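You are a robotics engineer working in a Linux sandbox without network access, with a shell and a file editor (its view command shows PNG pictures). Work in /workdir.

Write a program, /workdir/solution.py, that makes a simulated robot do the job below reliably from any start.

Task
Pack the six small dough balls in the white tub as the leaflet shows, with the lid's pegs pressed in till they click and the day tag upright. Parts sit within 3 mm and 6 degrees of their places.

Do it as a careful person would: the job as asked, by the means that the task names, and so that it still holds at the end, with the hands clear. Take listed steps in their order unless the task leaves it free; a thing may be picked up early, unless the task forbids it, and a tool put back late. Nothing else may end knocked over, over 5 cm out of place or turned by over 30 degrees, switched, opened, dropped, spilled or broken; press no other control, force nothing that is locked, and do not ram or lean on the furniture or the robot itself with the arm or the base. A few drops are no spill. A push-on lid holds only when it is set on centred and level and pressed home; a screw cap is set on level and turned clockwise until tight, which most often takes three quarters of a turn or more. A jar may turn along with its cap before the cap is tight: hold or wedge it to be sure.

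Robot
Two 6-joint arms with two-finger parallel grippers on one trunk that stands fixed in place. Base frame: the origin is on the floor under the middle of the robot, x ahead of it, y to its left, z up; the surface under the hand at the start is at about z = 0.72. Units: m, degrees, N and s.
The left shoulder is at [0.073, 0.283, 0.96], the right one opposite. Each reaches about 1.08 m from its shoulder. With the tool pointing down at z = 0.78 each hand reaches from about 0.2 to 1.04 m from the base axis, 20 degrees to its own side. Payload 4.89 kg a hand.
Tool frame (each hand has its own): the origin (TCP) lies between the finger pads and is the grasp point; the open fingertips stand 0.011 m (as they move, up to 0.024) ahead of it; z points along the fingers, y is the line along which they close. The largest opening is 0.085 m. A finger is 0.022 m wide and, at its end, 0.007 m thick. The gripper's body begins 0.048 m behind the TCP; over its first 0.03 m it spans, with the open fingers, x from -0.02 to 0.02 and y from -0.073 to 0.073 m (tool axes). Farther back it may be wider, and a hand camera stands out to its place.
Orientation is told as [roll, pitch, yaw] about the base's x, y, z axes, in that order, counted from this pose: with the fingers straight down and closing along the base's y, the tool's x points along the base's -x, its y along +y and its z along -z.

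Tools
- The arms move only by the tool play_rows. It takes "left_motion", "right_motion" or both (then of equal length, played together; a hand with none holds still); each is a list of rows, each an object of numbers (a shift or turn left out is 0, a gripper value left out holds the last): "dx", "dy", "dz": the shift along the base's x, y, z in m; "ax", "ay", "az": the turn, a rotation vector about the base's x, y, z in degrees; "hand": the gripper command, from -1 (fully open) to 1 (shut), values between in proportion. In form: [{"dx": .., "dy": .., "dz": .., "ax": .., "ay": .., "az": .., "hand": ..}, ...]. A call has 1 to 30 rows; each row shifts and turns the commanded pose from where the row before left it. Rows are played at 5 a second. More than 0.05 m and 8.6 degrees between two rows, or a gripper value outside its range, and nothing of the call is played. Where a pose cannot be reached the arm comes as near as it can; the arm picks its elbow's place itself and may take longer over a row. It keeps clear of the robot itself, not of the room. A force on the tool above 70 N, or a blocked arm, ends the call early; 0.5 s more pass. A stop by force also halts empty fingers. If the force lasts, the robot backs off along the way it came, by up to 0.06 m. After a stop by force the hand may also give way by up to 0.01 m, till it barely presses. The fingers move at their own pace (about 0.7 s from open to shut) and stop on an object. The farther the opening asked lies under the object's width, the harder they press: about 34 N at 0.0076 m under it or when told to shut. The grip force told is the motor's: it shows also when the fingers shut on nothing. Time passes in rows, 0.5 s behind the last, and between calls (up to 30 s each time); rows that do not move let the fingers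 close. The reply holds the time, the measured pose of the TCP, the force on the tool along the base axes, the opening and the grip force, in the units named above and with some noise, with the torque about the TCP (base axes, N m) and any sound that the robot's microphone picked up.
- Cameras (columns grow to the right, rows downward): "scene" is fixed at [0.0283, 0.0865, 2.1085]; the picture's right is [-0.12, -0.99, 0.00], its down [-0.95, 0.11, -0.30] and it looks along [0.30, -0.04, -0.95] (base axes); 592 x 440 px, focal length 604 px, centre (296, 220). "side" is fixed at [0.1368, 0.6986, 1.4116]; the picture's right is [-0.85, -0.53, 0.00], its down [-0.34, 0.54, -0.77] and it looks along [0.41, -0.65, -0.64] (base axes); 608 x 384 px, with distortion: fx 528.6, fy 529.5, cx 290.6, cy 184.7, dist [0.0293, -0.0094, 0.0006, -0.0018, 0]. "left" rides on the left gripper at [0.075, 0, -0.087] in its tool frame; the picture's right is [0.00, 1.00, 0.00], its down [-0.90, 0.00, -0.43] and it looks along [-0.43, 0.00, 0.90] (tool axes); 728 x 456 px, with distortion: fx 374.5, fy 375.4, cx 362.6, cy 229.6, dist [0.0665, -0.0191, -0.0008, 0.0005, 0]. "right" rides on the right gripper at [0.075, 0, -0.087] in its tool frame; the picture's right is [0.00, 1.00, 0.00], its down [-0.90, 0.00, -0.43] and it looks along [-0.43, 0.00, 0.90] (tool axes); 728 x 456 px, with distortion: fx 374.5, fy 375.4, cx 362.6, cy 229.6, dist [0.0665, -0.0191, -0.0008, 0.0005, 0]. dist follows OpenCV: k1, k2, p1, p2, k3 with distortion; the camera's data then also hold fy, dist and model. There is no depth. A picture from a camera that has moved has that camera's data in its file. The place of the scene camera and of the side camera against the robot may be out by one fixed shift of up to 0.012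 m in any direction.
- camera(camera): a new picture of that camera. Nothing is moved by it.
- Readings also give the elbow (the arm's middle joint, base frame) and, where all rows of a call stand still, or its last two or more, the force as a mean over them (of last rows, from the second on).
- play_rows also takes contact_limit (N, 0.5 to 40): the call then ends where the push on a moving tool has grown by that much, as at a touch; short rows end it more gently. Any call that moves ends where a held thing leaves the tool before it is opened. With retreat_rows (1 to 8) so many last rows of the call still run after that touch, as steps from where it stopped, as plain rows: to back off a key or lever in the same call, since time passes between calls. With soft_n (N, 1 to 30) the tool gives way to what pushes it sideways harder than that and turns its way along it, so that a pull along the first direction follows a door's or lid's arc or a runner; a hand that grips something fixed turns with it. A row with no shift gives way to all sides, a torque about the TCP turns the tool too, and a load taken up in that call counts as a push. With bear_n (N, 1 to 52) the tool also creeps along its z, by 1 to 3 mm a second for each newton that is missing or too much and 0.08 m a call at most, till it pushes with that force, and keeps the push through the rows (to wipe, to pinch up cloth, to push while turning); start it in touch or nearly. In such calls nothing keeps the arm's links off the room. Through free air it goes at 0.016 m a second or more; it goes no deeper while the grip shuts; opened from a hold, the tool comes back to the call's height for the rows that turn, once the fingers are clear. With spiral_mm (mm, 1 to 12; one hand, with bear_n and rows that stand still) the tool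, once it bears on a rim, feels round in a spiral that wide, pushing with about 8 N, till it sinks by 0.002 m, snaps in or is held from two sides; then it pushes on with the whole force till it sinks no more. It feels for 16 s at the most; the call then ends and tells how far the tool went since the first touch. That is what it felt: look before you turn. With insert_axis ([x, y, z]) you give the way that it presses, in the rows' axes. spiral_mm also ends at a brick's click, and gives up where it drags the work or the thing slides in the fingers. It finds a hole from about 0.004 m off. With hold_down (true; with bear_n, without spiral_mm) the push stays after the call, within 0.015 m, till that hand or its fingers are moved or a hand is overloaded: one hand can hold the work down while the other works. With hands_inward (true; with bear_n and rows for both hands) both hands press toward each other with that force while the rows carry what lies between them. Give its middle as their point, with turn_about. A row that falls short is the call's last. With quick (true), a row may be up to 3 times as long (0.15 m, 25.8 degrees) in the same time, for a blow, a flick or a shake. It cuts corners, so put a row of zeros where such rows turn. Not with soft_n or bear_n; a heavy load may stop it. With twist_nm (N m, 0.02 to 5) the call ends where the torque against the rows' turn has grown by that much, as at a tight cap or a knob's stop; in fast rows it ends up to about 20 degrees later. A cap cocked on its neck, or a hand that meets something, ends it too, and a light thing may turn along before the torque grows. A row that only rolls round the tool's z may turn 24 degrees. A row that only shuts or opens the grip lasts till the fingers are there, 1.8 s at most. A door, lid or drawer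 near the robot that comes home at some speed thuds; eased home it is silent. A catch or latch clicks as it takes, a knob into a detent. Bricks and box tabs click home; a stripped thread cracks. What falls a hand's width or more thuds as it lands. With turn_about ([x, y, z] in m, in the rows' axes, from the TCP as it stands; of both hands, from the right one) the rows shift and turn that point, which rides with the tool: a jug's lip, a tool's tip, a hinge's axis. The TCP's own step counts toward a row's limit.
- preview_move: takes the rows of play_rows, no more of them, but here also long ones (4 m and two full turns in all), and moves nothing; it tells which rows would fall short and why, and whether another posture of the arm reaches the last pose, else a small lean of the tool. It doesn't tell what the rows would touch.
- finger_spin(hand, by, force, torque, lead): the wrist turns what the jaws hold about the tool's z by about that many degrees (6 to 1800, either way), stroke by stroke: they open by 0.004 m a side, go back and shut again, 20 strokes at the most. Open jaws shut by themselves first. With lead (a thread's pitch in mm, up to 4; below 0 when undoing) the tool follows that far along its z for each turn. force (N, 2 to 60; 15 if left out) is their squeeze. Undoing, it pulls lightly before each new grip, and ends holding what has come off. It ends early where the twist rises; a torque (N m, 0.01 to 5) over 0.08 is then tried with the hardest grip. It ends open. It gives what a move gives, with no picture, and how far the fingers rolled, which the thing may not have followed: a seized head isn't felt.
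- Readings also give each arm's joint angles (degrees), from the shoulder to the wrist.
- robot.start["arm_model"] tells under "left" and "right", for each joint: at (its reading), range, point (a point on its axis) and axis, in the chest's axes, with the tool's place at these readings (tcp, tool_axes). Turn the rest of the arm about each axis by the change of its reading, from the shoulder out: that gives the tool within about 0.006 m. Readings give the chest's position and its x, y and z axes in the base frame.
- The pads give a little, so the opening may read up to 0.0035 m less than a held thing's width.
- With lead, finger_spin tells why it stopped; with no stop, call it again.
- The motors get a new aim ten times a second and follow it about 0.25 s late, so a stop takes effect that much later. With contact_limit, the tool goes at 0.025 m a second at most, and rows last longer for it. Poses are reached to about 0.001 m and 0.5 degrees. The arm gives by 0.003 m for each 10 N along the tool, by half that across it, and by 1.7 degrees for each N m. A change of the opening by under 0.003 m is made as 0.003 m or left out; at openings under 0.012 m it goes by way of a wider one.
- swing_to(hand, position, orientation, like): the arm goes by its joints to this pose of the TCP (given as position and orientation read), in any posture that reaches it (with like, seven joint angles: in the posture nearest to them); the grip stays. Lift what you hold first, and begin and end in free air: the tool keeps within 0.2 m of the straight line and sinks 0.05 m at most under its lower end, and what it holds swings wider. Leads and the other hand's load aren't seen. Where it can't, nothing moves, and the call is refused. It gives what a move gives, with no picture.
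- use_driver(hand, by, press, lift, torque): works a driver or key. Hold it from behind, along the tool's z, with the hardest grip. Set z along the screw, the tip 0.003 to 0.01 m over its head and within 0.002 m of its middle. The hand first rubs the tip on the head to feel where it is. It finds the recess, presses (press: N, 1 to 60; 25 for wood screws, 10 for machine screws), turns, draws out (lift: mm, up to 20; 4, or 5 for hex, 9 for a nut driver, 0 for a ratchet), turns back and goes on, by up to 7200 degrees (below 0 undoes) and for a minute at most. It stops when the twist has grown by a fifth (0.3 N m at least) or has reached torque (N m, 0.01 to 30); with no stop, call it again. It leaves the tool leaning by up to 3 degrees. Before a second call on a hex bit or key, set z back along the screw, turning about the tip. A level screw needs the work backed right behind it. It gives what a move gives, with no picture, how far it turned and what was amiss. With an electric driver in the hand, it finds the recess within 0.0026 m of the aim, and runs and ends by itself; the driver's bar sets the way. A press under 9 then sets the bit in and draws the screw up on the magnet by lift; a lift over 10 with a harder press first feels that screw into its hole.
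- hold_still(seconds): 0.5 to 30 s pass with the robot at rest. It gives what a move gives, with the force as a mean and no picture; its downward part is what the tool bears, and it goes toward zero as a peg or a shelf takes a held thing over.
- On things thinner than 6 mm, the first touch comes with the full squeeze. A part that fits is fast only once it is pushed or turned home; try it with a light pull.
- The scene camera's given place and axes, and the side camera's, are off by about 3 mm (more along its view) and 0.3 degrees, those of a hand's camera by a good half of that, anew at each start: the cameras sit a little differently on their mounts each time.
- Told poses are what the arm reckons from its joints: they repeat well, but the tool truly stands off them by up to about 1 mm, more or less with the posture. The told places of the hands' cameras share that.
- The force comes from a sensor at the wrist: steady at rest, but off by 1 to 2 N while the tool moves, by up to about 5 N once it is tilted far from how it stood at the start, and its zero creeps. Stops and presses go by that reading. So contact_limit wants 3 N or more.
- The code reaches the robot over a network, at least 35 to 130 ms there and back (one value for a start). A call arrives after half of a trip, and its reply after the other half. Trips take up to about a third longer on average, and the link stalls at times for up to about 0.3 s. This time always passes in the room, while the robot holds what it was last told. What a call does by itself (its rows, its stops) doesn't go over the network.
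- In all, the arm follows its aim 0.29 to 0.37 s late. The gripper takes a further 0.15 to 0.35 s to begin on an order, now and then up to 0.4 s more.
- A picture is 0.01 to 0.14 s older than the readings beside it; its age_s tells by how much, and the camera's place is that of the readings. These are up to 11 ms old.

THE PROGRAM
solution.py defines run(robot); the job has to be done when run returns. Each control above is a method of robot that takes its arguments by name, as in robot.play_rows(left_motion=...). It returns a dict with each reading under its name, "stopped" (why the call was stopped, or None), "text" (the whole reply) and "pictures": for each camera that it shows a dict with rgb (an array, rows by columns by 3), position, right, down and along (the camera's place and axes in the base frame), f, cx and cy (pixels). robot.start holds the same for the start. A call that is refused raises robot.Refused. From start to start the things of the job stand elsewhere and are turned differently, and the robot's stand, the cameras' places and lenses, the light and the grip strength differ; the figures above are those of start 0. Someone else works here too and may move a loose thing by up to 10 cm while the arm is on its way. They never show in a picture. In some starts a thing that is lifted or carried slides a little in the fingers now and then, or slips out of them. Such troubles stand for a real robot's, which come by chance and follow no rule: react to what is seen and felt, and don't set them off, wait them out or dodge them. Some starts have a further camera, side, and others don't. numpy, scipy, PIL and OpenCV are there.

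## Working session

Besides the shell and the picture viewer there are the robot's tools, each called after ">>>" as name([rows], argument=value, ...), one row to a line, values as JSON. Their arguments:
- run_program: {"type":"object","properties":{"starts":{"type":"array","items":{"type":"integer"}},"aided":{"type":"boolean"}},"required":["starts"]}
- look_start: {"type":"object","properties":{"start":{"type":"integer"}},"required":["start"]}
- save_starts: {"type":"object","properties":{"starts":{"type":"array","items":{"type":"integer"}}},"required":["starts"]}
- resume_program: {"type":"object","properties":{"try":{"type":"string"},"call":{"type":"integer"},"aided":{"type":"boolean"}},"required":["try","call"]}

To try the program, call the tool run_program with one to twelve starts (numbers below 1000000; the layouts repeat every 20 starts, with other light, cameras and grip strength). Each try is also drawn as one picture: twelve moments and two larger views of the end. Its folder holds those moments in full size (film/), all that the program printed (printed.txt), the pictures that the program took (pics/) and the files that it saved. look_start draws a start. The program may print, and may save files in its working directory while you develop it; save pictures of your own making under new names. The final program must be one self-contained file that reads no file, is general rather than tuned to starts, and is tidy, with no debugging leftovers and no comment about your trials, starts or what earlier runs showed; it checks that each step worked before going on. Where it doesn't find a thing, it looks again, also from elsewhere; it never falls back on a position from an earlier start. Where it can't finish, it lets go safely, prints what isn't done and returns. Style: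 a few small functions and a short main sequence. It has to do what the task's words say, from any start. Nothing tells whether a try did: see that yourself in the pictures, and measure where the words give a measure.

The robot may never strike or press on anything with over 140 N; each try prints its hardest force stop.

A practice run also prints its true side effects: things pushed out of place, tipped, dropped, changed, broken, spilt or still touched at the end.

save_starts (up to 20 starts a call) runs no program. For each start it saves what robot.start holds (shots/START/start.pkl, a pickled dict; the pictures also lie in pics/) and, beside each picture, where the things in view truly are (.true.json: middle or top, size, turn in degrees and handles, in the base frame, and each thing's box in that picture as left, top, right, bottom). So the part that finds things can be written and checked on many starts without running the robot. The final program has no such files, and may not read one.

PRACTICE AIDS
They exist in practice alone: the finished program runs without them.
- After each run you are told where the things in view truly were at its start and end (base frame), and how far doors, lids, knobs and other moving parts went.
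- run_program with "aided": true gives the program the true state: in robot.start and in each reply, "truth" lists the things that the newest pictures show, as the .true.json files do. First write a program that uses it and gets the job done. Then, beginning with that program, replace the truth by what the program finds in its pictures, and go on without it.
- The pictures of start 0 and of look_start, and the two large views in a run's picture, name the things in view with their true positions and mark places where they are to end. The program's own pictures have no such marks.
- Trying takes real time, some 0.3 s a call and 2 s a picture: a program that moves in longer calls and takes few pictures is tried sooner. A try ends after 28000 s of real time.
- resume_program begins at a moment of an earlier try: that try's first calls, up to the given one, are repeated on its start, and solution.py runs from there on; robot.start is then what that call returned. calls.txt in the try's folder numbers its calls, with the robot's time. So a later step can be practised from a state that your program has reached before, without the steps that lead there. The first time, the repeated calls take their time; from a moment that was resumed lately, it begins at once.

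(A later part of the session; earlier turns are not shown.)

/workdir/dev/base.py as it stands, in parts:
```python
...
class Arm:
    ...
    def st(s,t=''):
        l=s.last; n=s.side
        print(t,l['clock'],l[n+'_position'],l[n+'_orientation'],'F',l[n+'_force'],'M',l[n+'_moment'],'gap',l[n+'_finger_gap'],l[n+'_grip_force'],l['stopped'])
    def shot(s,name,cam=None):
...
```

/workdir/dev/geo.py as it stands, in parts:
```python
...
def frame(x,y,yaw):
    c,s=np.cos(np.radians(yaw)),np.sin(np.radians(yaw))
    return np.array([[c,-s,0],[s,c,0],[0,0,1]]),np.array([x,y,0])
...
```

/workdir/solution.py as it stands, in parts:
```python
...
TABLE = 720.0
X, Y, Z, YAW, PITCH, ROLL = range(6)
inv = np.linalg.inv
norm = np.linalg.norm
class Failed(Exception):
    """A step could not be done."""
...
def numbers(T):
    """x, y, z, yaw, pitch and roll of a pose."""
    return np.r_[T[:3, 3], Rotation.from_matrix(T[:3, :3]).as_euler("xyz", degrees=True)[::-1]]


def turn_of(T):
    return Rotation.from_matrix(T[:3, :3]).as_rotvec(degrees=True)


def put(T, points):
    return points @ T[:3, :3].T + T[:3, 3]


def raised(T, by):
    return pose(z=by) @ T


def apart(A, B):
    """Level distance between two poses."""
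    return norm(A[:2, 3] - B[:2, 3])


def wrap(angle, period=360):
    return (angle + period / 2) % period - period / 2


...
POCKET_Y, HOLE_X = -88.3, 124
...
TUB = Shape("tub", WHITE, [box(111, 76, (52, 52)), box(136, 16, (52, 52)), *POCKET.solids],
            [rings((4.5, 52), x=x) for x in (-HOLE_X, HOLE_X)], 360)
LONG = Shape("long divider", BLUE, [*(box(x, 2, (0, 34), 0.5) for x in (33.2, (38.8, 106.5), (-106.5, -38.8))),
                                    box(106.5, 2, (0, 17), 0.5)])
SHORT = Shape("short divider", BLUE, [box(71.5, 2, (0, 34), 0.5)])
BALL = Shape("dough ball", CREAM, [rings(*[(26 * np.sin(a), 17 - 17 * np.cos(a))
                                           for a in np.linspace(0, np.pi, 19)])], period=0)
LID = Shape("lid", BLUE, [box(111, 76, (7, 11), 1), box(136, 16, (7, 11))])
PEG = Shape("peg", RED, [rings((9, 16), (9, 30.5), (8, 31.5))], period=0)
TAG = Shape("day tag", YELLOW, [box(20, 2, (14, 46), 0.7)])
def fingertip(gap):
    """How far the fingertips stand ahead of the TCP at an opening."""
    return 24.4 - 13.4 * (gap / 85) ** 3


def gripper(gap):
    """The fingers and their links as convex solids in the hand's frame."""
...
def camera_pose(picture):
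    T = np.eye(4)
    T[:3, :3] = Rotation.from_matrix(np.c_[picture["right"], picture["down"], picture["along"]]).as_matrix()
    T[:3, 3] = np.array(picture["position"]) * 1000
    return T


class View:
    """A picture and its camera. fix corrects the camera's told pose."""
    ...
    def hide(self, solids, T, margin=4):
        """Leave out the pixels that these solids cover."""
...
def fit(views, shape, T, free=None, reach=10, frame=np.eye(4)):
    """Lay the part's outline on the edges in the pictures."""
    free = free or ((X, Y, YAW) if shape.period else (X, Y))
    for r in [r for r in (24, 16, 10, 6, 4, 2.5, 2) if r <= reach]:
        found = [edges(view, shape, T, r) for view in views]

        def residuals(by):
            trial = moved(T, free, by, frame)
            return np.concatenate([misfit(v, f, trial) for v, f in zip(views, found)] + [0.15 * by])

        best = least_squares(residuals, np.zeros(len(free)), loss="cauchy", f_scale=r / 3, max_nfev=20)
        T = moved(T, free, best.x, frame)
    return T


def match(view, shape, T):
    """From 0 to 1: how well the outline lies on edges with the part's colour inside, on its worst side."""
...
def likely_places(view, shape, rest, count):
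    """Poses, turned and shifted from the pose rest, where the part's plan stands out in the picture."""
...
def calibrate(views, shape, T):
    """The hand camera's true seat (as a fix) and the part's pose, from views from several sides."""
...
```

```bash
cd /workdir; cat > src/3_arm.py <<'E'
# ---------------------------------------------------------------- moving

def rows_along(poses, step, turn):
    """Rows that lead straight from pose to pose."""
    path = poses[:1]
    for a, b in zip(map(numbers, poses), map(numbers, poses[1:])):
        count = int(max(norm(b[:3] - a[:3]) / step, abs(b[3:] - a[3:]).sum() / turn)) + 1
        path += [pose(*p) for p in np.linspace(a, b, count + 1)[1:]]
    return [dict(zip(("dx", "dy", "dz", "ax", "ay", "az"), np.r_[(Q - P)[:3, 3] / 1000, turn_of(Q @ inv(P))].tolist()))
            for P, Q in zip(path, path[1:])]


def route(start, goal):
    """The corners of a way to the goal that leads over everything on the table."""
    level = max(TABLE + 130, min(start[2, 3], goal[2, 3]))
    return [raised(T, level - T[2, 3]) for T in (start, goal) if T[2, 3] < level - 1] + [goal]


class Arm:
    """One arm, its gripper and its camera."""

    def __init__(self, robot, side):
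        self.robot, self.side, self.sign = robot, side, 1 if side == "left" else -1
        self.reply = robot.start
        self.aim = self.pose
        self.home = pose(480, 520 * self.sign, 1030)
        self.mount = inv(self.pose) @ camera_pose(robot.start["pictures"][side])
        self.fix = np.eye(4)
        self.opening = 85

    def reading(self, name):
        return np.array(self.reply[f"{self.side}_{name}"])

    @property
    def pose(self):
        return pose(*self.reading("position") * 1000, *self.reading("orientation")[::-1])

    @property
    def gap(self):
        return float(self.reading("finger_gap")) * 1000

    def play(self, rows, **options):
        """Play rows. Tells whether they ran to their end."""
        self.reply = self.robot.play_rows(**{f"{self.side}_motion": rows}, **options)
        done = not self.reply["stopped"] and "out of reach" not in self.reply["text"]
        if not done or "heard" in self.reply["text"]: log("    !", self.side, self.reply["stopped"], [l[:150] for l in self.reply["text"].split("\n") if "heard" in l or "reach" in l], numbers(self.pose).round(1), self.reading("force"), round(self.gap, 1))  #D
        if not done:
            self.aim = self.pose
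        return done

    def move(self, *goals, step=35, touch=None):
        """Go straight through these poses, or till the hand feels the force touch. Tells whether it arrived."""
        rows = rows_along([self.aim, *goals], step, 8) + [{}]
        options = {"contact_limit": touch} if touch else {}
        if not all(self.play(rows[i:i + 30], **options) for i in range(0, len(rows), 30)):
            return False
        self.aim = goals[-1]
        return True

    def travel(self, goal, step=35):
        if not self.move(*route(self.aim, goal), step=step):
            raise Failed(f"the {self.side} arm was stopped on its way")

    def reaches(self, poses):
        path = [self.aim]
        for goal in poses:
            path += route(path[-1], goal)
        text = self.robot.preview_move(**{f"{self.side}_motion": rows_along(path, 500, 90)})["text"]
        if "fall short" in text: log("    no reach", self.side, [numbers(p).round().tolist() for p in poses], text[:200])  #D
        return "fall short" not in text

    def grip(self, opening):
        if opening != self.opening:
            self.opening = opening
            self.play([{"hand": float(np.clip(1 - opening / 42.65, -1, 1))}])

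    def park(self):
        if self.aim is not self.home:
            self.move(raised(self.aim, np.clip(self.home[2, 3] - self.aim[2, 3], 0, 120)))
            self.move(self.home)

    def look(self):
        reply = self.robot.camera(camera=self.side)
        TRUTH[:] = reply.get("truth", [])  #D
        view = View(reply["pictures"][self.side], self.fix)
        view.hand = view.told @ inv(self.mount)
        view.hide(gripper(self.gap), view.hand, margin=7)
        return view


E
cat > src/4_job.py <<'E'
# ---------------------------------------------------------------- the job

# A way to hold a part. hand: the hand's pose in the part's frame. width: the part's, between the pads.
# wide, tight, loose: the openings with which it is approached, held and let go.
Grip = namedtuple("Grip", "hand width wide tight loose")


def grips(tip, width, openings, yaws=(0,), leans=(0,)):
    return [Grip(pose(*tip, yaw, lean) @ pose(z=fingertip(width)), width, *openings)
            for lean in leans for yaw in yaws]


# rest: its height where it is laid out. sunk: how much of it its holder or seat hides.
# entry: the height over its seat at which it is still free. touch: the force with which it is put in.
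Part = namedtuple("Part", "shape rest sunk entry touch grips")
LONG_DIVIDER = Part(LONG, 6, -1, 52, 10, grips((0, 0, 14), 4, (16, 0, 12)))
SHORT_DIVIDER = Part(SHORT, 6, -1, 52, 10, grips((-20, 0, 14), 4, (16, 0, 12)))
DOUGH_BALL = Part(BALL, 4, -1, 50, 4, grips((0, 0, 11.2), 46, (66, 45, 54), yaws=(45,)))
TUB_LID = Part(LID, 0, -1, 12, 10, grips((0, 0, 14), 16, (30, 0, 28)))
LOCKING_PEG = Part(PEG, 5, 15, 20, 8, grips((0, 0, 18.7), 18, (32, 0, 28), yaws=(0, 45, 90)))
DAY_TAG = Part(TAG, 5, 17, 20, 8, grips((0, -4, 27), 40, (54, 0, 50), yaws=(90,)))

# The leaflet's steps: each part and its place in the tub's frame.
STEPS = [(LONG_DIVIDER, pose(z=4)),
         *[(SHORT_DIVIDER, pose(x, 0, 4, 90)) for x in (36, -36)],
         *[(DOUGH_BALL, pose(x, y, 4)) for x in (72, 0, -72) for y in (37, -37)],
         (TUB_LID, pose(z=45)),
         *[(LOCKING_PEG, pose(x, 0, 40)) for x in (-HOLE_X, HOLE_X)],
         (DAY_TAG, pose(0, POCKET_Y, 9))]


def middle(shape, T):
    points = np.vstack(shape.solids)
    return put(T, (points.min(0) + points.max(0)) / 2)


def yaw_of(T):
    return numbers(T)[YAW]


def viewpoint(point, height, yaw, angle, lean=0):
    """The hand pose whose camera, height above the point, sees it at this angle from the vertical."""
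    camera = pose(*point, yaw) @ pose(-height * np.tan(np.radians(angle)), 0, height, 0, -lean)
    return camera @ pose(75, 0, -87.5)


class Job:
    """The two arms and what they know of the table."""

    def __init__(self, robot):
        self.robot = robot
        self.arms = [Arm(robot, "right"), Arm(robot, "left")]
        self.arm = self.arms[0]
        self.tub = pose(550, 0, TABLE)
        self.cover = TUB, np.eye(4)
        self.seated = []
        self.last_seen = {}

    @property
    def other(self):
        return self.arms[self.arm is self.arms[0]]

    def choose(self, options, arms=None):
        """The first option (a list of poses) that an arm reaches; that arm becomes the working one."""
        aside = options[0][0][1, 3] - self.tub[1, 3]
        for self.arm in arms or sorted(self.arms, key=lambda arm: -arm.sign * aside - 300 * (arm is self.arm)):
            self.other.park()
            for number, poses in enumerate(options):
                if self.arm.reaches(poses):
                    return number
        raise Failed("no arm reaches there")

    def views(self, options, arms=None):
        """Pictures from the first set of poses that an arm reaches."""
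        pictures = []
        for T in options[self.choose(options, arms)]:
            self.arm.travel(T)
            self.arm.grip(85)
            pictures.append(self.arm.look())
        return pictures

    def overview(self):
        for arm in self.arms:
            arm.park()
        return View(self.robot.camera(camera="scene")["pictures"]["scene"])


def candidates(view, shape, rest, count=8):
    """Scores and poses of what looks like the part, the best first."""
    poses = [fit([view], shape, T, reach=10 if view.blind.any() else 4) for T in likely_places(view, shape, rest, count)]
    found = sorted(((match(view, shape, T), T) for T in poses), key=lambda c: -c[0])
    log("  candidates", shape.name, [(round(m, 2), numbers(T)[[0, 1, 3]].round().tolist()) for m, T in found[:8]])  #D
    return found


def inspect(job, shape, T):
    """The part's pose and how well it matches, from two close pictures."""
    point = middle(shape, T)
    height = max(130 + 1.25 * np.vstack(shape.solids)[:, 0].max(), TABLE + 200 - point[2])
    across = wrap(yaw_of(T) + 90, 180)
    yaws = [across, *sorted(wrap(across + np.array([45, -45, 90, -90, 180])), key=abs)]
    views = job.views([[viewpoint(point, height, yaw, angle) for angle in (26, 6)] for yaw in yaws])
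    T = fit(views, shape, T, reach=16)
    T = fit(views, shape, T, (X, Y, Z) if shape.name == BALL.name else range(6) if shape.period else (X, Y, Z, PITCH, ROLL), reach=10)
    score = np.mean([match(view, shape, T) for view in views])
    log("  inspect", shape.name, numbers(T).round(1), [round(match(view, shape, T), 2) for view in views], truth(shape, T))  #D
    return T, score


def places_to_look(job, shape, rest):
    """Where the part was last seen, where the scene camera suggests, and then all over the table."""
    if shape.name in job.last_seen:
        yield job.last_seen[shape.name]
    for _, T in [c for c in candidates(job.overview(), shape, rest) if is_loose(job, shape, c[1])][:2]:
        yield T[:2, 3]
    yield from sorted(itertools.product((320, 500, 680), (-300, 0, 300)), key=lambda p: norm(p - job.tub[:2, 3]))


def is_loose(job, shape, T):
    """Whether a pose is near the tub, and not that of a part that is already in its place."""
    return apart(T, job.tub) < 520 and not any(
        name == shape.name and apart(T, job.tub @ place) < 15 for name, place in job.seated)


def find(job, shape, rest):
    for spot in places_to_look(job, shape, rest):
        try:
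            view, = job.views([[viewpoint((*spot, TABLE), 350, yaw, angle)]
                               for yaw, angle in [(0, 15), (0, 3), (90, 15), (-90, 15)]])
        except Failed:
            continue
        for score, T in candidates(view, shape, rest):
            if score > 0.3 and is_loose(job, shape, T):
                T, score = inspect(job, shape, T if shape.period else pose(*T[:3, 3], yaw_of(job.tub)))
                if score > 0.4 and is_loose(job, shape, T):
                    job.last_seen[shape.name] = T[:2, 3]
                    return T
    raise Failed(f"no {shape.name} was found")


def prepare(job):
    """Find the tub, and learn from it how each hand's camera sits."""
    job.tub = find(job, TUB, pose(z=TABLE))
    job.tub = pose(*job.tub[:2, 3], TABLE, yaw_of(job.tub))
    for arm in (job.other, job.arm):
        over = [pose(*job.tub[:2, 3], TABLE + height, yaw) @ pose(x, y) for height, yaw, x, y in
                [(190, 0, 0, 0), (150, -90, 0, 0), (130, 0, 20, 50), (130, 0, 20, -50), (150, 90, 0, 0)]]
        arm.fix, job.tub = calibrate(job.views([over], [arm]), TUB, job.tub)
        log("calibrated", arm.side, numbers(arm.fix).round(2), numbers(job.tub).round(2))  #D


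def track_tub(job, view):
    """Bring the tub's pose up to date from a picture."""
    shape, place = job.cover
    T = fit([view], shape, job.tub @ place, reach=10)
    log("  tub", numbers(inv(job.tub @ place) @ T)[[0, 1, 3]].round(2), round(match(view, shape, T), 2))  #D
    job.tub = T @ inv(place)


def twins(shape):
    """The turns of a part about its own upright that change nothing."""
    return [pose(yaw=yaw) for yaw in range(0, 360, shape.period or 90)]


def plan(job, part, T, place):
    """A grip, the part's pose as that grip counts it, and likewise its place."""
    options = []
    for grip in part.grips:
        picks = sorted((T @ turn for turn in twins(part.shape)), key=lambda P: abs(yaw_of(P @ grip.hand) - 10))
        places = sorted((place @ turn for turn in twins(part.shape)), key=lambda P: abs(yaw_of(job.tub @ P @ grip.hand) - 10))
        if part is LOCKING_PEG or part is DAY_TAG:
            picks, places = picks[:2], places[:1]
        options += [(grip, P, Q) for Q in places[:2] for P in picks[:2]]
    if part is DAY_TAG:
        options = [(grip, P, place) for grip, P, _ in options]
    return options[job.choose([[P @ grip.hand, job.tub @ Q @ grip.hand] for grip, P, Q in options])]


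def lower(arm, goal, entry, touch):
    """Go down to a pose, feeling for what is in the way. Returns how far above it the hand stopped."""
    if arm.move(raised(goal, entry), step=5, touch=touch):
        slack = pose(*(arm.aim - arm.pose)[:2, 3])
        arm.move(slack @ goal, step=3, touch=touch)
    log("    lowered", numbers(arm.pose).round(1), (arm.pose - goal)[:3, 3].round(1), arm.reading("force"))  #D
    return arm.pose[2, 3] - goal[2, 3]


def check_hold(arm, grip):
    if abs(arm.gap - grip.width) > 2.5 or arm.reading("grip_force") < 0.6:
        raise Failed(f"the fingers don't hold it: gap {arm.gap} force {arm.reading('grip_force')}")


def pick(job, part, T, grip):
    """Take the part up. Returns its pose in the hand."""
    arm, shape = job.arm, part.shape._replace(sunk=part.sunk)
    arm.travel(raised(T @ grip.hand, 50))
    view = arm.look()
    seen = fit([view], shape, T, (Y, YAW) if part in (LONG_DIVIDER, SHORT_DIVIDER, TUB_LID) else None, reach=10)
    log("  last look", numbers(inv(T) @ seen).round(2), round(match(view, shape, seen), 2), truth(shape, seen))  #D
    if match(view, shape, seen) < 0.1:
        log("  LOW MATCH")  #D
    T = seen
    arm.grip(grip.wide)
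    if lower(arm, T @ grip.hand, 25, 5) > 3:
        raise Failed("something is in the fingers' way")
    arm.grip(grip.tight)
    log("  gripped", arm.gap, arm.reading("grip_force"))  #D
    check_hold(arm, grip)
    offset = numbers(inv(T @ grip.hand) @ arm.pose)
    held = inv(grip.hand @ pose(offset[X], 0, offset[Z]))
    arm.look()  #D
    log("  in hand before lift", inhand(arm, shape, held))  #D
    arm.move(raised(arm.aim, 25), step=8)
    check_hold(arm, grip)
    return held


def watch(job, point):
    """A picture from the side by the other hand's camera."""
    arm = job.other
    for azimuth in (135, 120, 105, 90):
        T = viewpoint(point, 195, (azimuth - 180) * arm.sign, 55, lean=30)
        if arm.reaches([T]):
            arm.travel(T)
            view = arm.look()
            arm.move(arm.home)
            return [view]
    return []


def press(arm):
    """Push on till the click."""
    for _ in range(14):
        arm.move(raised(arm.aim, -2))
        log("    press", round(arm.pose[2, 3], 1), arm.reading("force"))  #D
        if "heard: snap" in arm.reply["text"] or arm.reading("force")[2] > 45:
            break
    arm.move(arm.pose)


def put_in(job, part, place, grip, held):
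    arm, shape = job.arm, part.shape
    for _ in range(3):
        arm.travel(raised(job.tub @ place @ inv(held), part.entry + 30))
        check_hold(arm, grip)
        view = arm.look()
        log("  in hand over the tub", inhand(arm, shape, held))  #D
        view.hide(shape.solids, view.hand @ held, margin=8)
        if part is not TUB_LID:
            track_tub(job, view)
        view = arm.look()
        views = [view] + (watch(job, middle(shape, view.hand @ held)) if part is not DOUGH_BALL else [])
        seen = fit(views, shape, view.hand @ held, (X, Z) if part is DOUGH_BALL else (X, Z, PITCH), reach=10, frame=grip.hand)
        log("  seen in hand", numbers(inv(view.hand) @ seen @ inv(held)).round(1), (seen - view.hand @ held)[:3, 3].round(1), [round(match(v, shape, seen), 2) for v in views])  #D
        left = lower(arm, raised(job.tub @ place @ inv(held), -1), part.entry, part.touch)
        check_hold(arm, grip)
        if left < (12.5 if part is LOCKING_PEG else 3.5):
            if part is LOCKING_PEG:
                press(arm)
            arm.grip(grip.loose)
            arm.move(raised(arm.aim, 45), step=10)
            return
        held = inv(view.hand) @ seen
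    raise Failed("it doesn't go in")


def sits(job, part, place):
    shape = part.shape._replace(sunk=part.sunk)
    T, score = inspect(job, shape, job.tub @ place)
    off = numbers(inv(job.tub @ place) @ T)
    log("  SITS", off.round(1), round(score, 2))  #D
    if part is TUB_LID:
        job.cover = LID, inv(job.tub) @ T
    return score > 0.3 and norm(off[:3]) < 2.5


def pack(job, part, place):
    T = find(job, part.shape._replace(sunk=part.sunk), pose(z=TABLE + part.rest))
    T = pose(*T[:2, 3], TABLE + part.rest, yaw_of(T))
    grip, T, seat = plan(job, part, T, place)
    held = pick(job, part, T, grip)
    put_in(job, part, seat, grip, held)
    sits(job, part, place)
    job.seated.append((part.shape.name, place))


def run(robot):
    job = Job(robot)
    prepare(job)
    for part, place in STEPS:
        for attempt in range(2):
            log("STEP", part.shape.name, job.arm.reply["clock"])  #D
            try:
                pack(job, part, place)
                break
            except Failed as trouble:
                print("FAILED", trouble, numbers(job.arm.pose).round())
                job.arm.grip(min(job.arm.gap + 12, 85))
                job.arm.move(raised(job.arm.aim, 60))
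                job.arm.grip(85)
                job.arm.look()
                log("  now", [(t["name"], t["centre"], t["yaw"], t["tilt"]) for t in TRUTH if part.shape.name in t["name"]])
                if "found" in str(trouble):
                    break
    for arm in job.arms:
        arm.park()
E
cat > src/5_debug.py <<'E'


np.set_printoptions(suppress=True, precision=2, linewidth=200)
TRUTH = []
def log(*a): print(*a)
def nearest(shape, T):
    c = middle(shape, T); key = {"tub": "dough tub"}.get(shape.name, shape.name)
    ts = [t for t in TRUTH if key in t["name"]]
    return (min(ts, key=lambda t: norm(np.array(t["centre"]) * 1000 - c)), c) if ts else (None, c)
def truth(shape, T):
    t, c = nearest(shape, T)
    return "" if t is None else f"| true-seen {(np.array(t['centre']) * 1000 - c).round(1)} yaw {wrap(t['yaw'] - yaw_of(T), shape.period or 1):.0f} tilt {t['tilt']}"
def inhand(arm, shape, held):
    t, c = nearest(shape, arm.pose @ held)
    return "" if t is None else f"gap {arm.gap:.1f} true offset in hand {((np.array(t['centre']) * 1000 - c) @ arm.pose[:3, :3]).round(1)} tilt {t['tilt']}"
E
cat > build.sh <<'E'
#!/bin/bash
cd /workdir
if [ "$1" = final ]; then cat src/[1-4]*.py | grep -v '#D$' > solution.py; else cat src/[1-5]*.py > solution.py; fi
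python -m pyflakes solution.py 2>/dev/null || python -c "import ast;ast.parse(open('solution.py').read())"
wc -l solution.py
E
chmod +x build.sh; ./build.sh
```

```text
743 solution.py
```

>>> run_program(starts=[1,2], aided=true)

```text
start 1: the program ran to its end; ended at 739 s after 529 calls; force stops 0; side effects: none; picture: runs/007_start1/film.png
truly, at the start (base frame, m): white dough tub middle [0.668, -0.076, 0.746], turned -96.0 degrees; long divider middle [0.512, -0.093, 0.743], turned -81.0 degrees; short divider middle [0.476, -0.099, 0.743], turned -81.0 degrees; short divider middle [0.44, -0.104, 0.743], turned -81.0 degrees; small dough ball middle [0.504, 0.255, 0.741], turned 79.0 degrees; small dough ball middle [0.489, 0.176, 0.741], turned 129.0 degrees; small dough ball middle [0.583, 0.24, 0.741], turned 179.0 degrees; small dough ball middle [0.568, 0.161, 0.741], turned -131.0 degrees; small dough ball middle [0.661, 0.225, 0.741], turned -81.0 degrees; small dough ball middle [0.646, 0.146, 0.741], turned -31.0 degrees; blue tub lid middle [0.638, -0.32, 0.736], turned 1.0 degrees; yellow day tag middle [0.456, -0.37, 0.748], turned -89.0 degrees; red locking peg middle [0.455, -0.273, 0.741], turned 91.0 degrees; red locking peg middle [0.456, -0.316, 0.741], turned 91.0 degrees; peg holder middle [0.456, -0.328, 0.729], turned -89.0 degrees; oiled steel tray middle [0.575, 0.201, 0.724], turned -101.0 degrees
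truly, at the end (base frame, m): white dough tub middle [0.667, -0.076, 0.746], turned -97.0 degrees; long divider middle [0.676, -0.077, 0.741], turned -97.0 degrees; short divider middle [0.672, -0.113, 0.741], turned 173.0 degrees; short divider middle [0.68, -0.041, 0.741], turned 173.0 degrees; small dough ball middle [0.648, -0.001, 0.741], turned 82.0 degrees; small dough ball middle [0.722, -0.01, 0.741], turned 129.0 degrees; small dough ball middle [0.64, -0.073, 0.741], turned 179.0 degrees; small dough ball middle [0.714, -0.081, 0.741], turned -130.0 degrees; small dough ball middle [0.704, -0.152, 0.741], turned -81.0 degrees; small dough ball middle [0.631, -0.144, 0.741], turned -31.0 degrees; blue tub lid middle [0.676, -0.077, 0.781], turned 83.0 degrees; yellow day tag middle [0.589, -0.067, 0.753], turned -97.0 degrees; red locking peg middle [0.662, -0.2, 0.775], turned 90.0 degrees; red locking peg middle [0.691, 0.046, 0.776], turned 91.0 degrees; brown takeaway box left lid wing middle [0.578, -0.582, 0.721], turned to 0.0 degrees (shut 90.0, open 0.0); peg holder middle [0.456, -0.328, 0.729], turned -89.0 degrees
truly, parts that move: brown takeaway box left lid wing turns from 90 (shut) to 0 (open) degrees: 0 at the start, 0 to 0 on the way, 0 at the end; brown takeaway box lid flap turns from 90 (shut) to 0 (open) degrees: 0 at the start, 0 to 0 on the way, 0 at the end
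-262.0, 0.0])]
  candidates peg [(0.28, [701.0, 45.0, 0.0])]
  candidates peg [(0.41, [455.0, -273.0, 0.0])]
  inspect peg [ 456.8 -272.8  724.8  -96.9    1.1    3.2] [0.82, 0.86] | true-seen [-0.9 -0.   0.5] yaw -0 tilt 0
  last look [-1.22 -0.41  0.   -0.    0.    0.  ] 0.77 | true-seen [-0.6  0.   0.2] yaw -0 tilt 0
    lowered [ 455.2 -273.2  768.    -6.7    0.    -0.2] [-0.4 -0.2  0. ] [0.7 0.5 0.2]
  gripped 17.5 35.0
  in hand before lift gap 17.5 true offset in hand [-0.6  0.1  0.2] tilt 0
  in hand over the tub gap 17.5 true offset in hand [-0.4 -0.2 -0.1] tilt 0
  tub [-0.17  0.61 -0.19] 0.7
  seen in hand [-3.1 -0.   1.5  0.  -2.6 -0. ] [-1.1  0.1  1.5] [0.28, 0.23]
    ! right stopped in row 8 (right hand): the force on the tool changed by as much as was asked; the commanded pose now lies on the row's line, as far along as the tool got [] [ 662.  -200.7  807.4   -7.2   -0.3    0.2] [0.3 0.4 0.8] 17.5
    lowered [ 662.  -200.7  807.4   -7.2   -0.3    0.2] [ 0.8 -0.1  5.4] [0.3 0.4 0.8]
    press 807.4 [0.3 0.4 3. ]
    press 807.4 [-0.7  0.   7.4]
    press 807.1 [-2.1 -0.3 11.8]
    press 806.2 [-2.8 -0.9 15.1]
    ! right None ['heard: snap'] [ 662.3 -200.5  802.3   -7.2   -0.3    0.2] [-1.6 -0.7 10.5] 17.5
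    press 802.3 [-1.6 -0.7 10.5]
  inspect peg [ 663.3 -200.3  759.   -97.1    0.8    2.4] [0.72, 0.87] | true-seen [-0.7  0.4  0.2] yaw 0 tilt 0
  SITS [-0.5  1.7 -1.   0.   0.8  2.4] 0.79
STEP day tag 685.8
  candidates day tag [(0.22, [465.0, -360.0, -91.0]), (0.15, [461.0, -336.0, -66.0]), (0.02, [469.0, -376.0, -63.0])]
  candidates day tag [(0.86, [456.0, -370.0, -90.0]), (0.15, [457.0, -349.0, -93.0]), (0.0, [463.0, -399.0, -87.0])]
  inspect day tag [ 456.6 -370.1  724.9  -89.6   -0.1    0.4] [0.7, 0.77] | true-seen [-0.4  0.   0.1] yaw 1 tilt 0
  last look [ 0.06 -0.27  0.   -0.    0.    0.  ] 0.98 | true-seen [-0.3  0.1  0. ] yaw 1 tilt 0
    lowered [ 453.  -370.1  775.8    0.6   -0.1    0.1] [0.7 0.1 0.8] [0.3 0.6 0.3]
  gripped 40.0 34.4
  in hand before lift gap 40.0 true offset in hand [-0.4 -0.1 -0. ] tilt 0
  in hand over the tub gap 40.0 true offset in hand [ 0.  -0.1 -0.4] tilt 0
  tub [ 0.13 -0.27  0.29] 0.7
  seen in hand [-1.9 -0.   1.6  0.  -1.1 -0. ] [-1.   0.1  1.7] [0.68, 0.58]
    lowered [586.2 -67.1 780.9  -6.8   0.    0. ] [ 0.6 -0.3  1.9] [-0.6 -0.6  3.7]
  inspect day tag [594.1 -67.5 730.4 -96.7   0.7   6.2] [0.84, 0.86] | true-seen [-2.6  0.5 -0.3] yaw -0 tilt 0
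  SITS [-0.3  5.2  1.4  0.1  0.7  6.2] 0.85

start 2: the program ran to its end; ended at 780 s after 625 calls; force stops 0; side effects: none; picture: runs/007_start2/film.png
truly, at the start (base frame, m): white dough tub middle [0.465, -0.004, 0.746], turned -86.0 degrees; long divider middle [0.332, 0.014, 0.743], turned -86.0 degrees; short divider middle [0.296, 0.012, 0.743], turned -86.0 degrees; short divider middle [0.261, 0.01, 0.743], turned -86.0 degrees; small dough ball middle [0.275, 0.29, 0.741], turned 122.0 degrees; small dough ball middle [0.317, 0.222, 0.741], turned 172.0 degrees; small dough ball middle [0.343, 0.332, 0.741], turned -138.0 degrees; small dough ball middle [0.385, 0.264, 0.741], turned -88.0 degrees; small dough ball middle [0.411, 0.374, 0.741], turned -38.0 degrees; small dough ball middle [0.453, 0.306, 0.741], turned 12.0 degrees; blue tub lid middle [0.434, -0.247, 0.736], turned -3.0 degrees; yellow day tag middle [0.239, -0.233, 0.748], turned -87.0 degrees; red locking peg middle [0.234, -0.136, 0.741], turned 93.0 degrees; red locking peg middle [0.236, -0.179, 0.741], turned 93.0 degrees; leaflet middle [0.733, 0.096, 0.841], turned -97.0 degrees; oiled steel tray middle [0.364, 0.298, 0.724], turned -58.0 degrees
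truly, at the end (base frame, m): white dough tub middle [0.466, -0.004, 0.746], turned -87.0 degrees; long divider middle [0.333, 0.014, 0.743], turned -86.0 degrees; short divider middle [0.477, -0.039, 0.741], turned -176.0 degrees; short divider middle [0.311, 0.015, 0.755], turned -101.0 degrees; small dough ball middle [0.512, 0.0, 0.741], turned 123.0 degrees; small dough ball middle [0.439, -0.006, 0.741], turned 172.0 degrees; small dough ball middle [0.435, 0.066, 0.741], turned -139.0 degrees; small dough ball middle [0.508, 0.072, 0.741], turned -88.0 degrees; small dough ball middle [0.517, -0.074, 0.741], turned -38.0 degrees; small dough ball middle [0.453, 0.306, 0.741], turned 12.0 degrees; blue tub lid middle [0.475, -0.003, 0.781], turned 93.0 degrees; yellow day tag middle [0.239, -0.233, 0.748], turned -87.0 degrees; red locking peg middle [0.482, -0.127, 0.775], turned 93.0 degrees; red locking peg middle [0.467, 0.121, 0.776], turned 93.0 degrees; brown takeaway box lid middle [0.49, -0.485, 0.721], turned to 0.0 degrees (shut 90.0, open 0.0); brown takeaway box back wall middle [0.49, -0.588, 0.721], turned to -0.0 degrees (shut 90.0, open 0.0)
truly, parts that move: brown takeaway box lid turns from 90 (shut) to 0 (open) degrees: 0 at the start, 0 to 0 on the way, 0 at the end; brown takeaway box back wall turns from 90 (shut) to 0 (open) degrees: -0 at the start, -0 to -0 on the way, -0 at the end; brown takeaway box lid flap turns from 90 (shut) to 0 (open) degrees: 0 at the start, 0 to 0 on the way, 0 at the end; brown takeaway box left lid wing turns from 90 (shut) to 0 (open) degrees: 0 at the start, 0 to 0 on the way, 0 at the end; brown takeaway box right lid wing turns from 90 (shut) to 0 (open) degrees: 0 at the start, 0 to 0 on the way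, 0 at the end
arm would meet the robot's body; short by 0.034 m and 0.0 degrees; another posture of the arm reaches the last pose)
    no reach right [[247.0, -233.0, 775.0, -176.0, 0.0, 0.0], [382.0, -8.0, 779.0, 3.0, 0.0, -0.0]] right hand would fall short: row 3, 4, 5, 6 (row 3: joint 6 at its end (1 is at the shoulder); short by 0.004 m and 15.0 degrees; another posture of the arm reaches the last pose)
    no reach left [[239.0, -233.0, 775.0, 4.0, 0.0, 0.0], [382.0, -8.0, 779.0, 3.0, 0.0, -0.0]] left hand would fall short: row 2, 3, 4 (row 2: the arm would meet the other arm; short by 0.032 m and 0.0 degrees; another posture of the arm reaches the last pose)
    no reach left [[247.0, -233.0, 775.0, -176.0, 0.0, 0.0], [382.0, -8.0, 779.0, 3.0, 0.0, -0.0]] left hand would fall short: row 2, 3, 4 (row 2: the arm would meet the other arm; short by 0.003 m and 1.0 degrees; another posture of the arm reaches the last pose)
FAILED no arm reaches there [ 481.  520. 1029.    0.    0.   -0.]
  now [('yellow day tag', [0.239, -0.233, 0.748], -87.0, 0)]
STEP day tag 761.2
  candidates day tag [(0.88, [239.0, -233.0, -86.0]), (0.15, [238.0, -212.0, -88.0]), (0.1, [241.0, -259.0, -85.0])]
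  inspect day tag [ 241.5 -232.6  724.6  -86.2    0.9    3.7] [0.82, 0.64] | true-seen [-1.   0.1  0.5] yaw -1 tilt 0
    no reach right [[237.0, -233.0, 775.0, 4.0, 0.0, 0.0], [382.0, -8.0, 779.0, 3.0, 0.0, -0.0]] right hand would fall short: row 3 (row 3: the arm would meet the robot's body; short by 0.036 m and 0.0 degrees; another posture of the arm reaches the last pose)
    no reach right [[245.0, -232.0, 775.0, -176.0, 0.0, 0.0], [382.0, -8.0, 779.0, 3.0, 0.0, -0.0]] right hand would fall short: row 3, 4, 5, 6 (row 3: joint 6 at its end (1 is at the shoulder); short by 0.004 m and 15.0 degrees; another posture of the arm reaches the last pose)
    no reach left [[237.0, -233.0, 775.0, 4.0, 0.0, 0.0], [382.0, -8.0, 779.0, 3.0, 0.0, -0.0]] left hand would fall short: row 2, 3, 4 (row 2: the arm would meet the other arm; short by 0.032 m and 0.0 degrees; another posture of the arm reaches the last pose)
    no reach left [[245.0, -232.0, 775.0, -176.0, 0.0, 0.0], [382.0, -8.0, 779.0, 3.0, 0.0, -0.0]] left hand would fall short: row 2, 3, 4 (row 2: the arm would meet the other arm; short by 0.005 m and 1.0 degrees; another posture of the arm reaches the last pose)
FAILED no arm reaches there [ 481.  520. 1029.   -0.    0.   -0.]
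  now [('yellow day tag', [0.239, -0.233, 0.748], -87.0, 0)]
```

```bash
cd /workdir; grep -v "no reach\|press \|candidates" runs/007_start2/printed.txt | cut -c1-190 | head -110
```

```text
  inspect tub [474.7  -4.  721.  -86.4   0.   -0.1] [0.9, 0.92] | true-seen [ -0.8   0.5 -13.5] yaw 0 tilt 0
calibrated left [ 0.16  1.18  4.22 -0.2  -0.01 -0.01] [473.91  -3.92 720.   -86.24   0.     0.  ]
calibrated right [ 0.23 -1.42  0.3  -0.16 -0.03 -0.01] [473.62  -4.21 720.   -86.24   0.     0.  ]
STEP long divider 59.6
  inspect long divider [ 703.    44.6  719.  -142.8   -1.5    8.7] [0.07, 0.0] | true-seen [-369.8  -32.9    7.2] yaw 57 tilt 0
FAILED no long divider was found [661. 301. 983.   0.   0.   0.]
  now [('long divider', [0.332, 0.014, 0.743], -86.0, 0)]
STEP short divider 134.0
  inspect short divider [299.2  12.6 726.8 -86.2  -0.2   5.3] [0.38, 0.52] | true-seen [-1.7 -0.6 -0.7] yaw 0 tilt 0
  last look [-0.    3.16  0.    0.06  0.    0.  ] 0.33 | true-seen [-0.1 -0.4  0. ] yaw 0 tilt 0
    lowered [297.4  -7.5 764.1  93.8   0.2   0.1] [-0.   0.  -0.3] [ 0.3 -0.1  0.2]
  gripped 4.0 35.4
  in hand before lift gap 4.0 true offset in hand [-0.4  0.1  0.1] tilt 0
  in hand over the tub gap 4.0 true offset in hand [ 0.5 -0.3  0.4] tilt 0
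  tub [-0.51  0.38  0.02] 0.88
  seen in hand [ 0.7  0.  -0.7 -0.  -0.2 -0. ] [ 0.8  0.1 -0.6] [0.0, 0.42]
    lowered [457.  -41.  762.    3.9   0.1   0.1] [ 0.6 -0.1  0.9] [ 1.  -0.3  1.7]
  inspect short divider [476.8 -43.5 723.8   4.   -0.2  -5.9] [0.27, 0.87] | true-seen [0.4 1.8 0.3] yaw 0 tilt 0
  SITS [ 0.2 -3.9 -0.2  0.2 -0.2 -5.9] 0.57
STEP short divider 189.3
  inspect short divider [263.3  10.1 726.1 -86.1   0.1   5.1] [0.3, 0.89] | true-seen [-0.8  0.  -0.1] yaw 0 tilt 0
  last look [ 0.    3.02  0.   -0.09  0.    0.  ] 0.34 | true-seen [0.7 0.1 0. ] yaw 0 tilt 0
    lowered [261.8  -9.8 763.2  93.7   0.3   0. ] [ 0.2  0.2 -1.2] [ 0.   0.1 -0.1]
  gripped 4.0 35.2
  in hand before lift gap 4.0 true offset in hand [0.2 0.4 0.1] tilt 0
    ! left stopped in row 8 (left hand): the held thing left the tool; the commanded pose is now the measured one [] [345.1   9.6 848.6  54.1   0.4  -0.1] [-0.2  0.1 -0.2] 0.0
FAILED the left arm was stopped on its way [345.  10. 849.  54.   0.  -0.]
  now [('short divider', [0.477, -0.04, 0.741], -176.0, 0), ('short divider', [0.311, 0.015, 0.755], -101.0, 17)]
STEP short divider 217.3
  inspect short divider [ 440.1 -320.9  728.7   -3.     0.1    4.8] [0.11, 0.12] | true-seen [ 37.  282.3  -4.7] yaw 7 tilt 0
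FAILED no short divider was found [659. 300. 982.  -0.   0.   0.]
  now [('short divider', [0.477, -0.04, 0.741], -176.0, 0), ('short divider', [0.311, 0.015, 0.755], -101.0, 17)]
STEP dough ball 296.2
  inspect dough ball [410.3 374.2 723.1 -86.2   0.    0. ] [0.66, 0.96] | true-seen [ 0.7 -0.2  0.9] yaw 0 tilt 0
  last look [-0.15 -0.02  0.    0.    0.    0.  ] 0.92 | true-seen [ 0.8 -0.1  0. ] yaw 0 tilt 0
    lowered [409.5 374.2 756.3  48.7  -0.3   0.1] [-0.7  0.1 -1.2] [ 0.3 -0.1  0.4]
  gripped 46.4 3.2
  in hand before lift gap 46.4 true offset in hand [ 0.5  0.3 -0. ] tilt 0
  in hand over the tub gap 46.4 true offset in hand [-0.4 -0.6 -0.1] tilt 0
  tub [0.08 0.01 0.02] 0.75
  seen in hand [-0.8 -0.   1.6  0.   0.  -0. ] [-0.5 -0.6  1.6] [0.34]
    lowered [515.9 -74.  757.3  48.6   0.   -0.1] [ 0.6 -0.5  1.1] [ 0.  -0.6  3. ]
  inspect dough ball [516.1 -74.2 722.7 -86.2   0.    0. ] [0.43, 0.55] | true-seen [-0.1  0.2  1.3] yaw 0 tilt 0
  SITS [ 1.1  0.4 -1.3 -0.   0.   0. ] 0.49
STEP dough ball 339.0
  inspect dough ball [274.2 290.1 723.1 -86.2   0.    0. ] [0.69, 0.87] | true-seen [ 0.8 -0.1  0.9] yaw 0 tilt 0
FAILED no arm reaches there [ 477. -518. 1029.    0.    0.    0.]
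  now [('small dough ball', [0.275, 0.29, 0.741], 122.0, 0), ('small dough ball', [0.317, 0.222, 0.741], 172.0, 0), ('small dough ball', [0.343, 0.332, 0.741], -138.0, 0), ('small dough ball
STEP dough ball 354.2
  inspect dough ball [274.3 290.1 723.5 -86.2   0.    0. ] [0.56, 0.87] | true-seen [ 0.7 -0.1  0.5] yaw 0 tilt 0
FAILED no arm reaches there [ 477. -518. 1029.    0.    0.    0.]
  now [('small dough ball', [0.275, 0.29, 0.741], 122.0, 0), ('small dough ball', [0.317, 0.222, 0.741], 172.0, 0), ('small dough ball', [0.343, 0.332, 0.741], -138.0, 0), ('small dough ball
STEP dough ball 370.6
  inspect dough ball [274.3 290.1 723.4 -86.2   0.    0. ] [0.55, 0.93] | true-seen [ 0.7 -0.1  0.6] yaw 0 tilt 0
FAILED no arm reaches there [ 477. -518. 1030.    0.    0.    0.]
  now [('small dough ball', [0.275, 0.29, 0.741], 122.0, 0), ('small dough ball', [0.317, 0.222, 0.741], 172.0, 0), ('small dough ball', [0.343, 0.332, 0.741], -138.0, 0), ('small dough ball
STEP dough ball 386.9
  inspect dough ball [274.3 290.2 723.2 -86.2   0.    0. ] [0.75, 0.92] | true-seen [ 0.7 -0.2  0.8] yaw 0 tilt 0
  last look [-0.21 -0.31  0.    0.    0.    0.  ] 0.82 | true-seen [0.8 0.1 0. ] yaw 0 tilt 0
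    lowered [273.9 290.6 756.1  48.8  -0.3   0.1] [-0.3  0.7 -1.4] [ 0.2  0.5 -0.2]
  gripped 46.4 2.6
  in hand before lift gap 46.4 true offset in hand [ 0.6 -0.  -0. ] tilt 0
  in hand over the tub gap 46.1 true offset in hand [ 0.5  0.  -0.7] tilt 0
  tub [ 0.13 -0.18 -0.08] 0.84
  seen in hand [-0.9  0.   0.7 -0.   0.   0. ] [-0.6 -0.7  0.7] [0.35]
    ! right stopped in row 18 (right hand): the force on the tool changed by as much as was asked; the commanded pose now lies on the row's line, as far along as the tool got [] [511.6  -0.8
    lowered [511.6  -0.8 756.7  48.8  -0.1   0.1] [0.6 0.4 0.8] [0.4 0.4 0.6]
  inspect dough ball [511.   -1.  722.3 -86.3   0.    0. ] [0.33, 0.55] | true-seen [ 1.  -0.   1.7] yaw 0 tilt 0
  SITS [-0.5  0.4 -1.7  0.   0.   0. ] 0.44
STEP dough ball 437.0
  inspect dough ball [316.4 222.3 723.3 -86.3   0.    0. ] [0.59, 0.88] | true-seen [ 0.6 -0.3  0.7] yaw 0 tilt 0
  last look [-0.12 -0.32  0.   -0.    0.    0.  ] 0.86 | true-seen [0.7 0.  0. ] yaw 0 tilt 0
    lowered [316.4 221.8 755.6  48.6   0.   -0.2] [ 0.1 -0.2 -1.9] [ 0.2 -0.2  0.4]
  gripped 46.4 3.7
  in hand before lift gap 46.4 true offset in hand [ 0.5 -0.4 -0. ] tilt 0
  in hand over the tub gap 46.4 true offset in hand [ 1.1 -0.5 -0.1] tilt 0
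  tub [-0.27  0.43  0.05] 0.89
  seen in hand [-1.  -0.   2.5 -0.   0.  -0. ] [-0.7 -0.8  2.5] [0.25]
    ! left stopped in row 18 (left hand): the force on the tool changed by as much as was asked; the commanded pose now lies on the row's line, as far along as the tool got [] [437.8  -6.8 7
    lowered [437.8  -6.8 756.1  48.7  -0.3  -0. ] [ 0.4 -0.9  0.6] [ 0.6 -0.1  1. ]
  inspect dough ball [438.1  -6.9 723.1 -86.2   0.    0. ] [0.33, 0.42] | true-seen [ 0.9 -0.1  0.9] yaw 0 tilt 0
  SITS [ 0.9  0.8 -0.9  0.   0.   0. ] 0.38
STEP dough ball 481.4
  inspect dough ball [384.6 264.2 723.  -86.2   0.    0. ] [0.71, 0.92] | true-seen [ 0.4 -0.2  1. ] yaw 0 tilt 0
  last look [-0.02  0.16  0.    0.    0.    0.  ] 0.86 | true-seen [ 0.4 -0.3  0. ] yaw 0 tilt 0
    lowered [385.1 264.4 756.7  48.7   0.1   0.1] [ 0.5  0.1 -0.8] [ 0.3 -0.5  0.4]
  gripped 46.1 3.2
  in hand before lift gap 46.1 true offset in hand [ 0.1 -0.1 -0. ] tilt 0
  in hand over the tub gap 46.1 true offset in hand [ 0.7 -0.2 -0.1] tilt 0
  tub [ 0.09 -0.09 -0.03] 0.92
  seen in hand [-0.8 -0.   1.1 -0.   0.   0. ] [-0.5 -0.6  1.1] [0.32]
    ! left stopped in row 18 (left hand): the force on the tool changed by as much as was asked; the commanded pose now lies on the row's line, as far along as the tool got [] [506.5  71.5 7
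    lowered [506.5  71.5 756.9  48.7   0.   -0.2] [-0.2  0.5  0.6] [ 0.2 -0.3  0.6]
  inspect dough ball [506.4  70.8 723.1 -86.3   0.    0. ] [0.84, 0.67] | true-seen [0.6 0.2 0.9] yaw 0 tilt 0
  SITS [-0.2  0.1 -0.9  0.   0.   0. ] 0.75
STEP dough ball 519.9
  inspect dough ball [342.1 331.9 723.3 -86.3   0.    0. ] [0.67, 0.91] | true-seen [0.9 0.1 0.7] yaw 0 tilt 0
  last look [ 0.09  0.01  0.   -0.    0.    0.  ] 0.79 | true-seen [0.8 0.1 0. ] yaw 0 tilt 0
    lowered [342.2 331.9 757.4  48.9  -0.2  -0. ] [-0.  -0.  -0.1] [ 0.2 -0.3  0.6]
    ! left stopped in row 1 (left hand): the held thing left the tool; the commanded pose is now the measured one [] [342.3 331.9 757.1  48.9  -0.2  -0. ] [ 0.6 -0.1  0.7] 50.0
  gripped 50.0 12.2
FAILED the fingers don't hold it: gap 50.0 force 12.2 [342. 332. 757.  49.  -0.  -0.]
  now [('small dough ball', [0.512, -0.001, 0.741], 123.0, 0), ('small dough ball', [0.439, -0.007, 0.741], 172.0, 0), ('small dough ball', [0.343, 0.332, 0.741], -139.0, 0), ('small dough b
STEP dough ball 542.7
  inspect dough ball [342.3 331.8 723.3 -86.3   0.    0. ] [0.57, 0.95] | true-seen [0.7 0.2 0.7] yaw 0 tilt 0
  last look [-0.11  0.12  0.   -0.    0.    0.  ] 0.85 | true-seen [0.8 0.1 0. ] yaw 0 tilt 0
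    lowered [342.6 331.7 757.3  48.7  -0.2  -0. ] [ 0.4 -0.2 -0.2] [ 0.4 -0.2  0.8]
  gripped 46.4 3.7
  in hand before lift gap 46.4 true offset in hand [ 0.5 -0.2 -0. ] tilt 0
  in hand over the tub gap 46.4 true offset in hand [-0.2 -0.2  0.3] tilt 0
```

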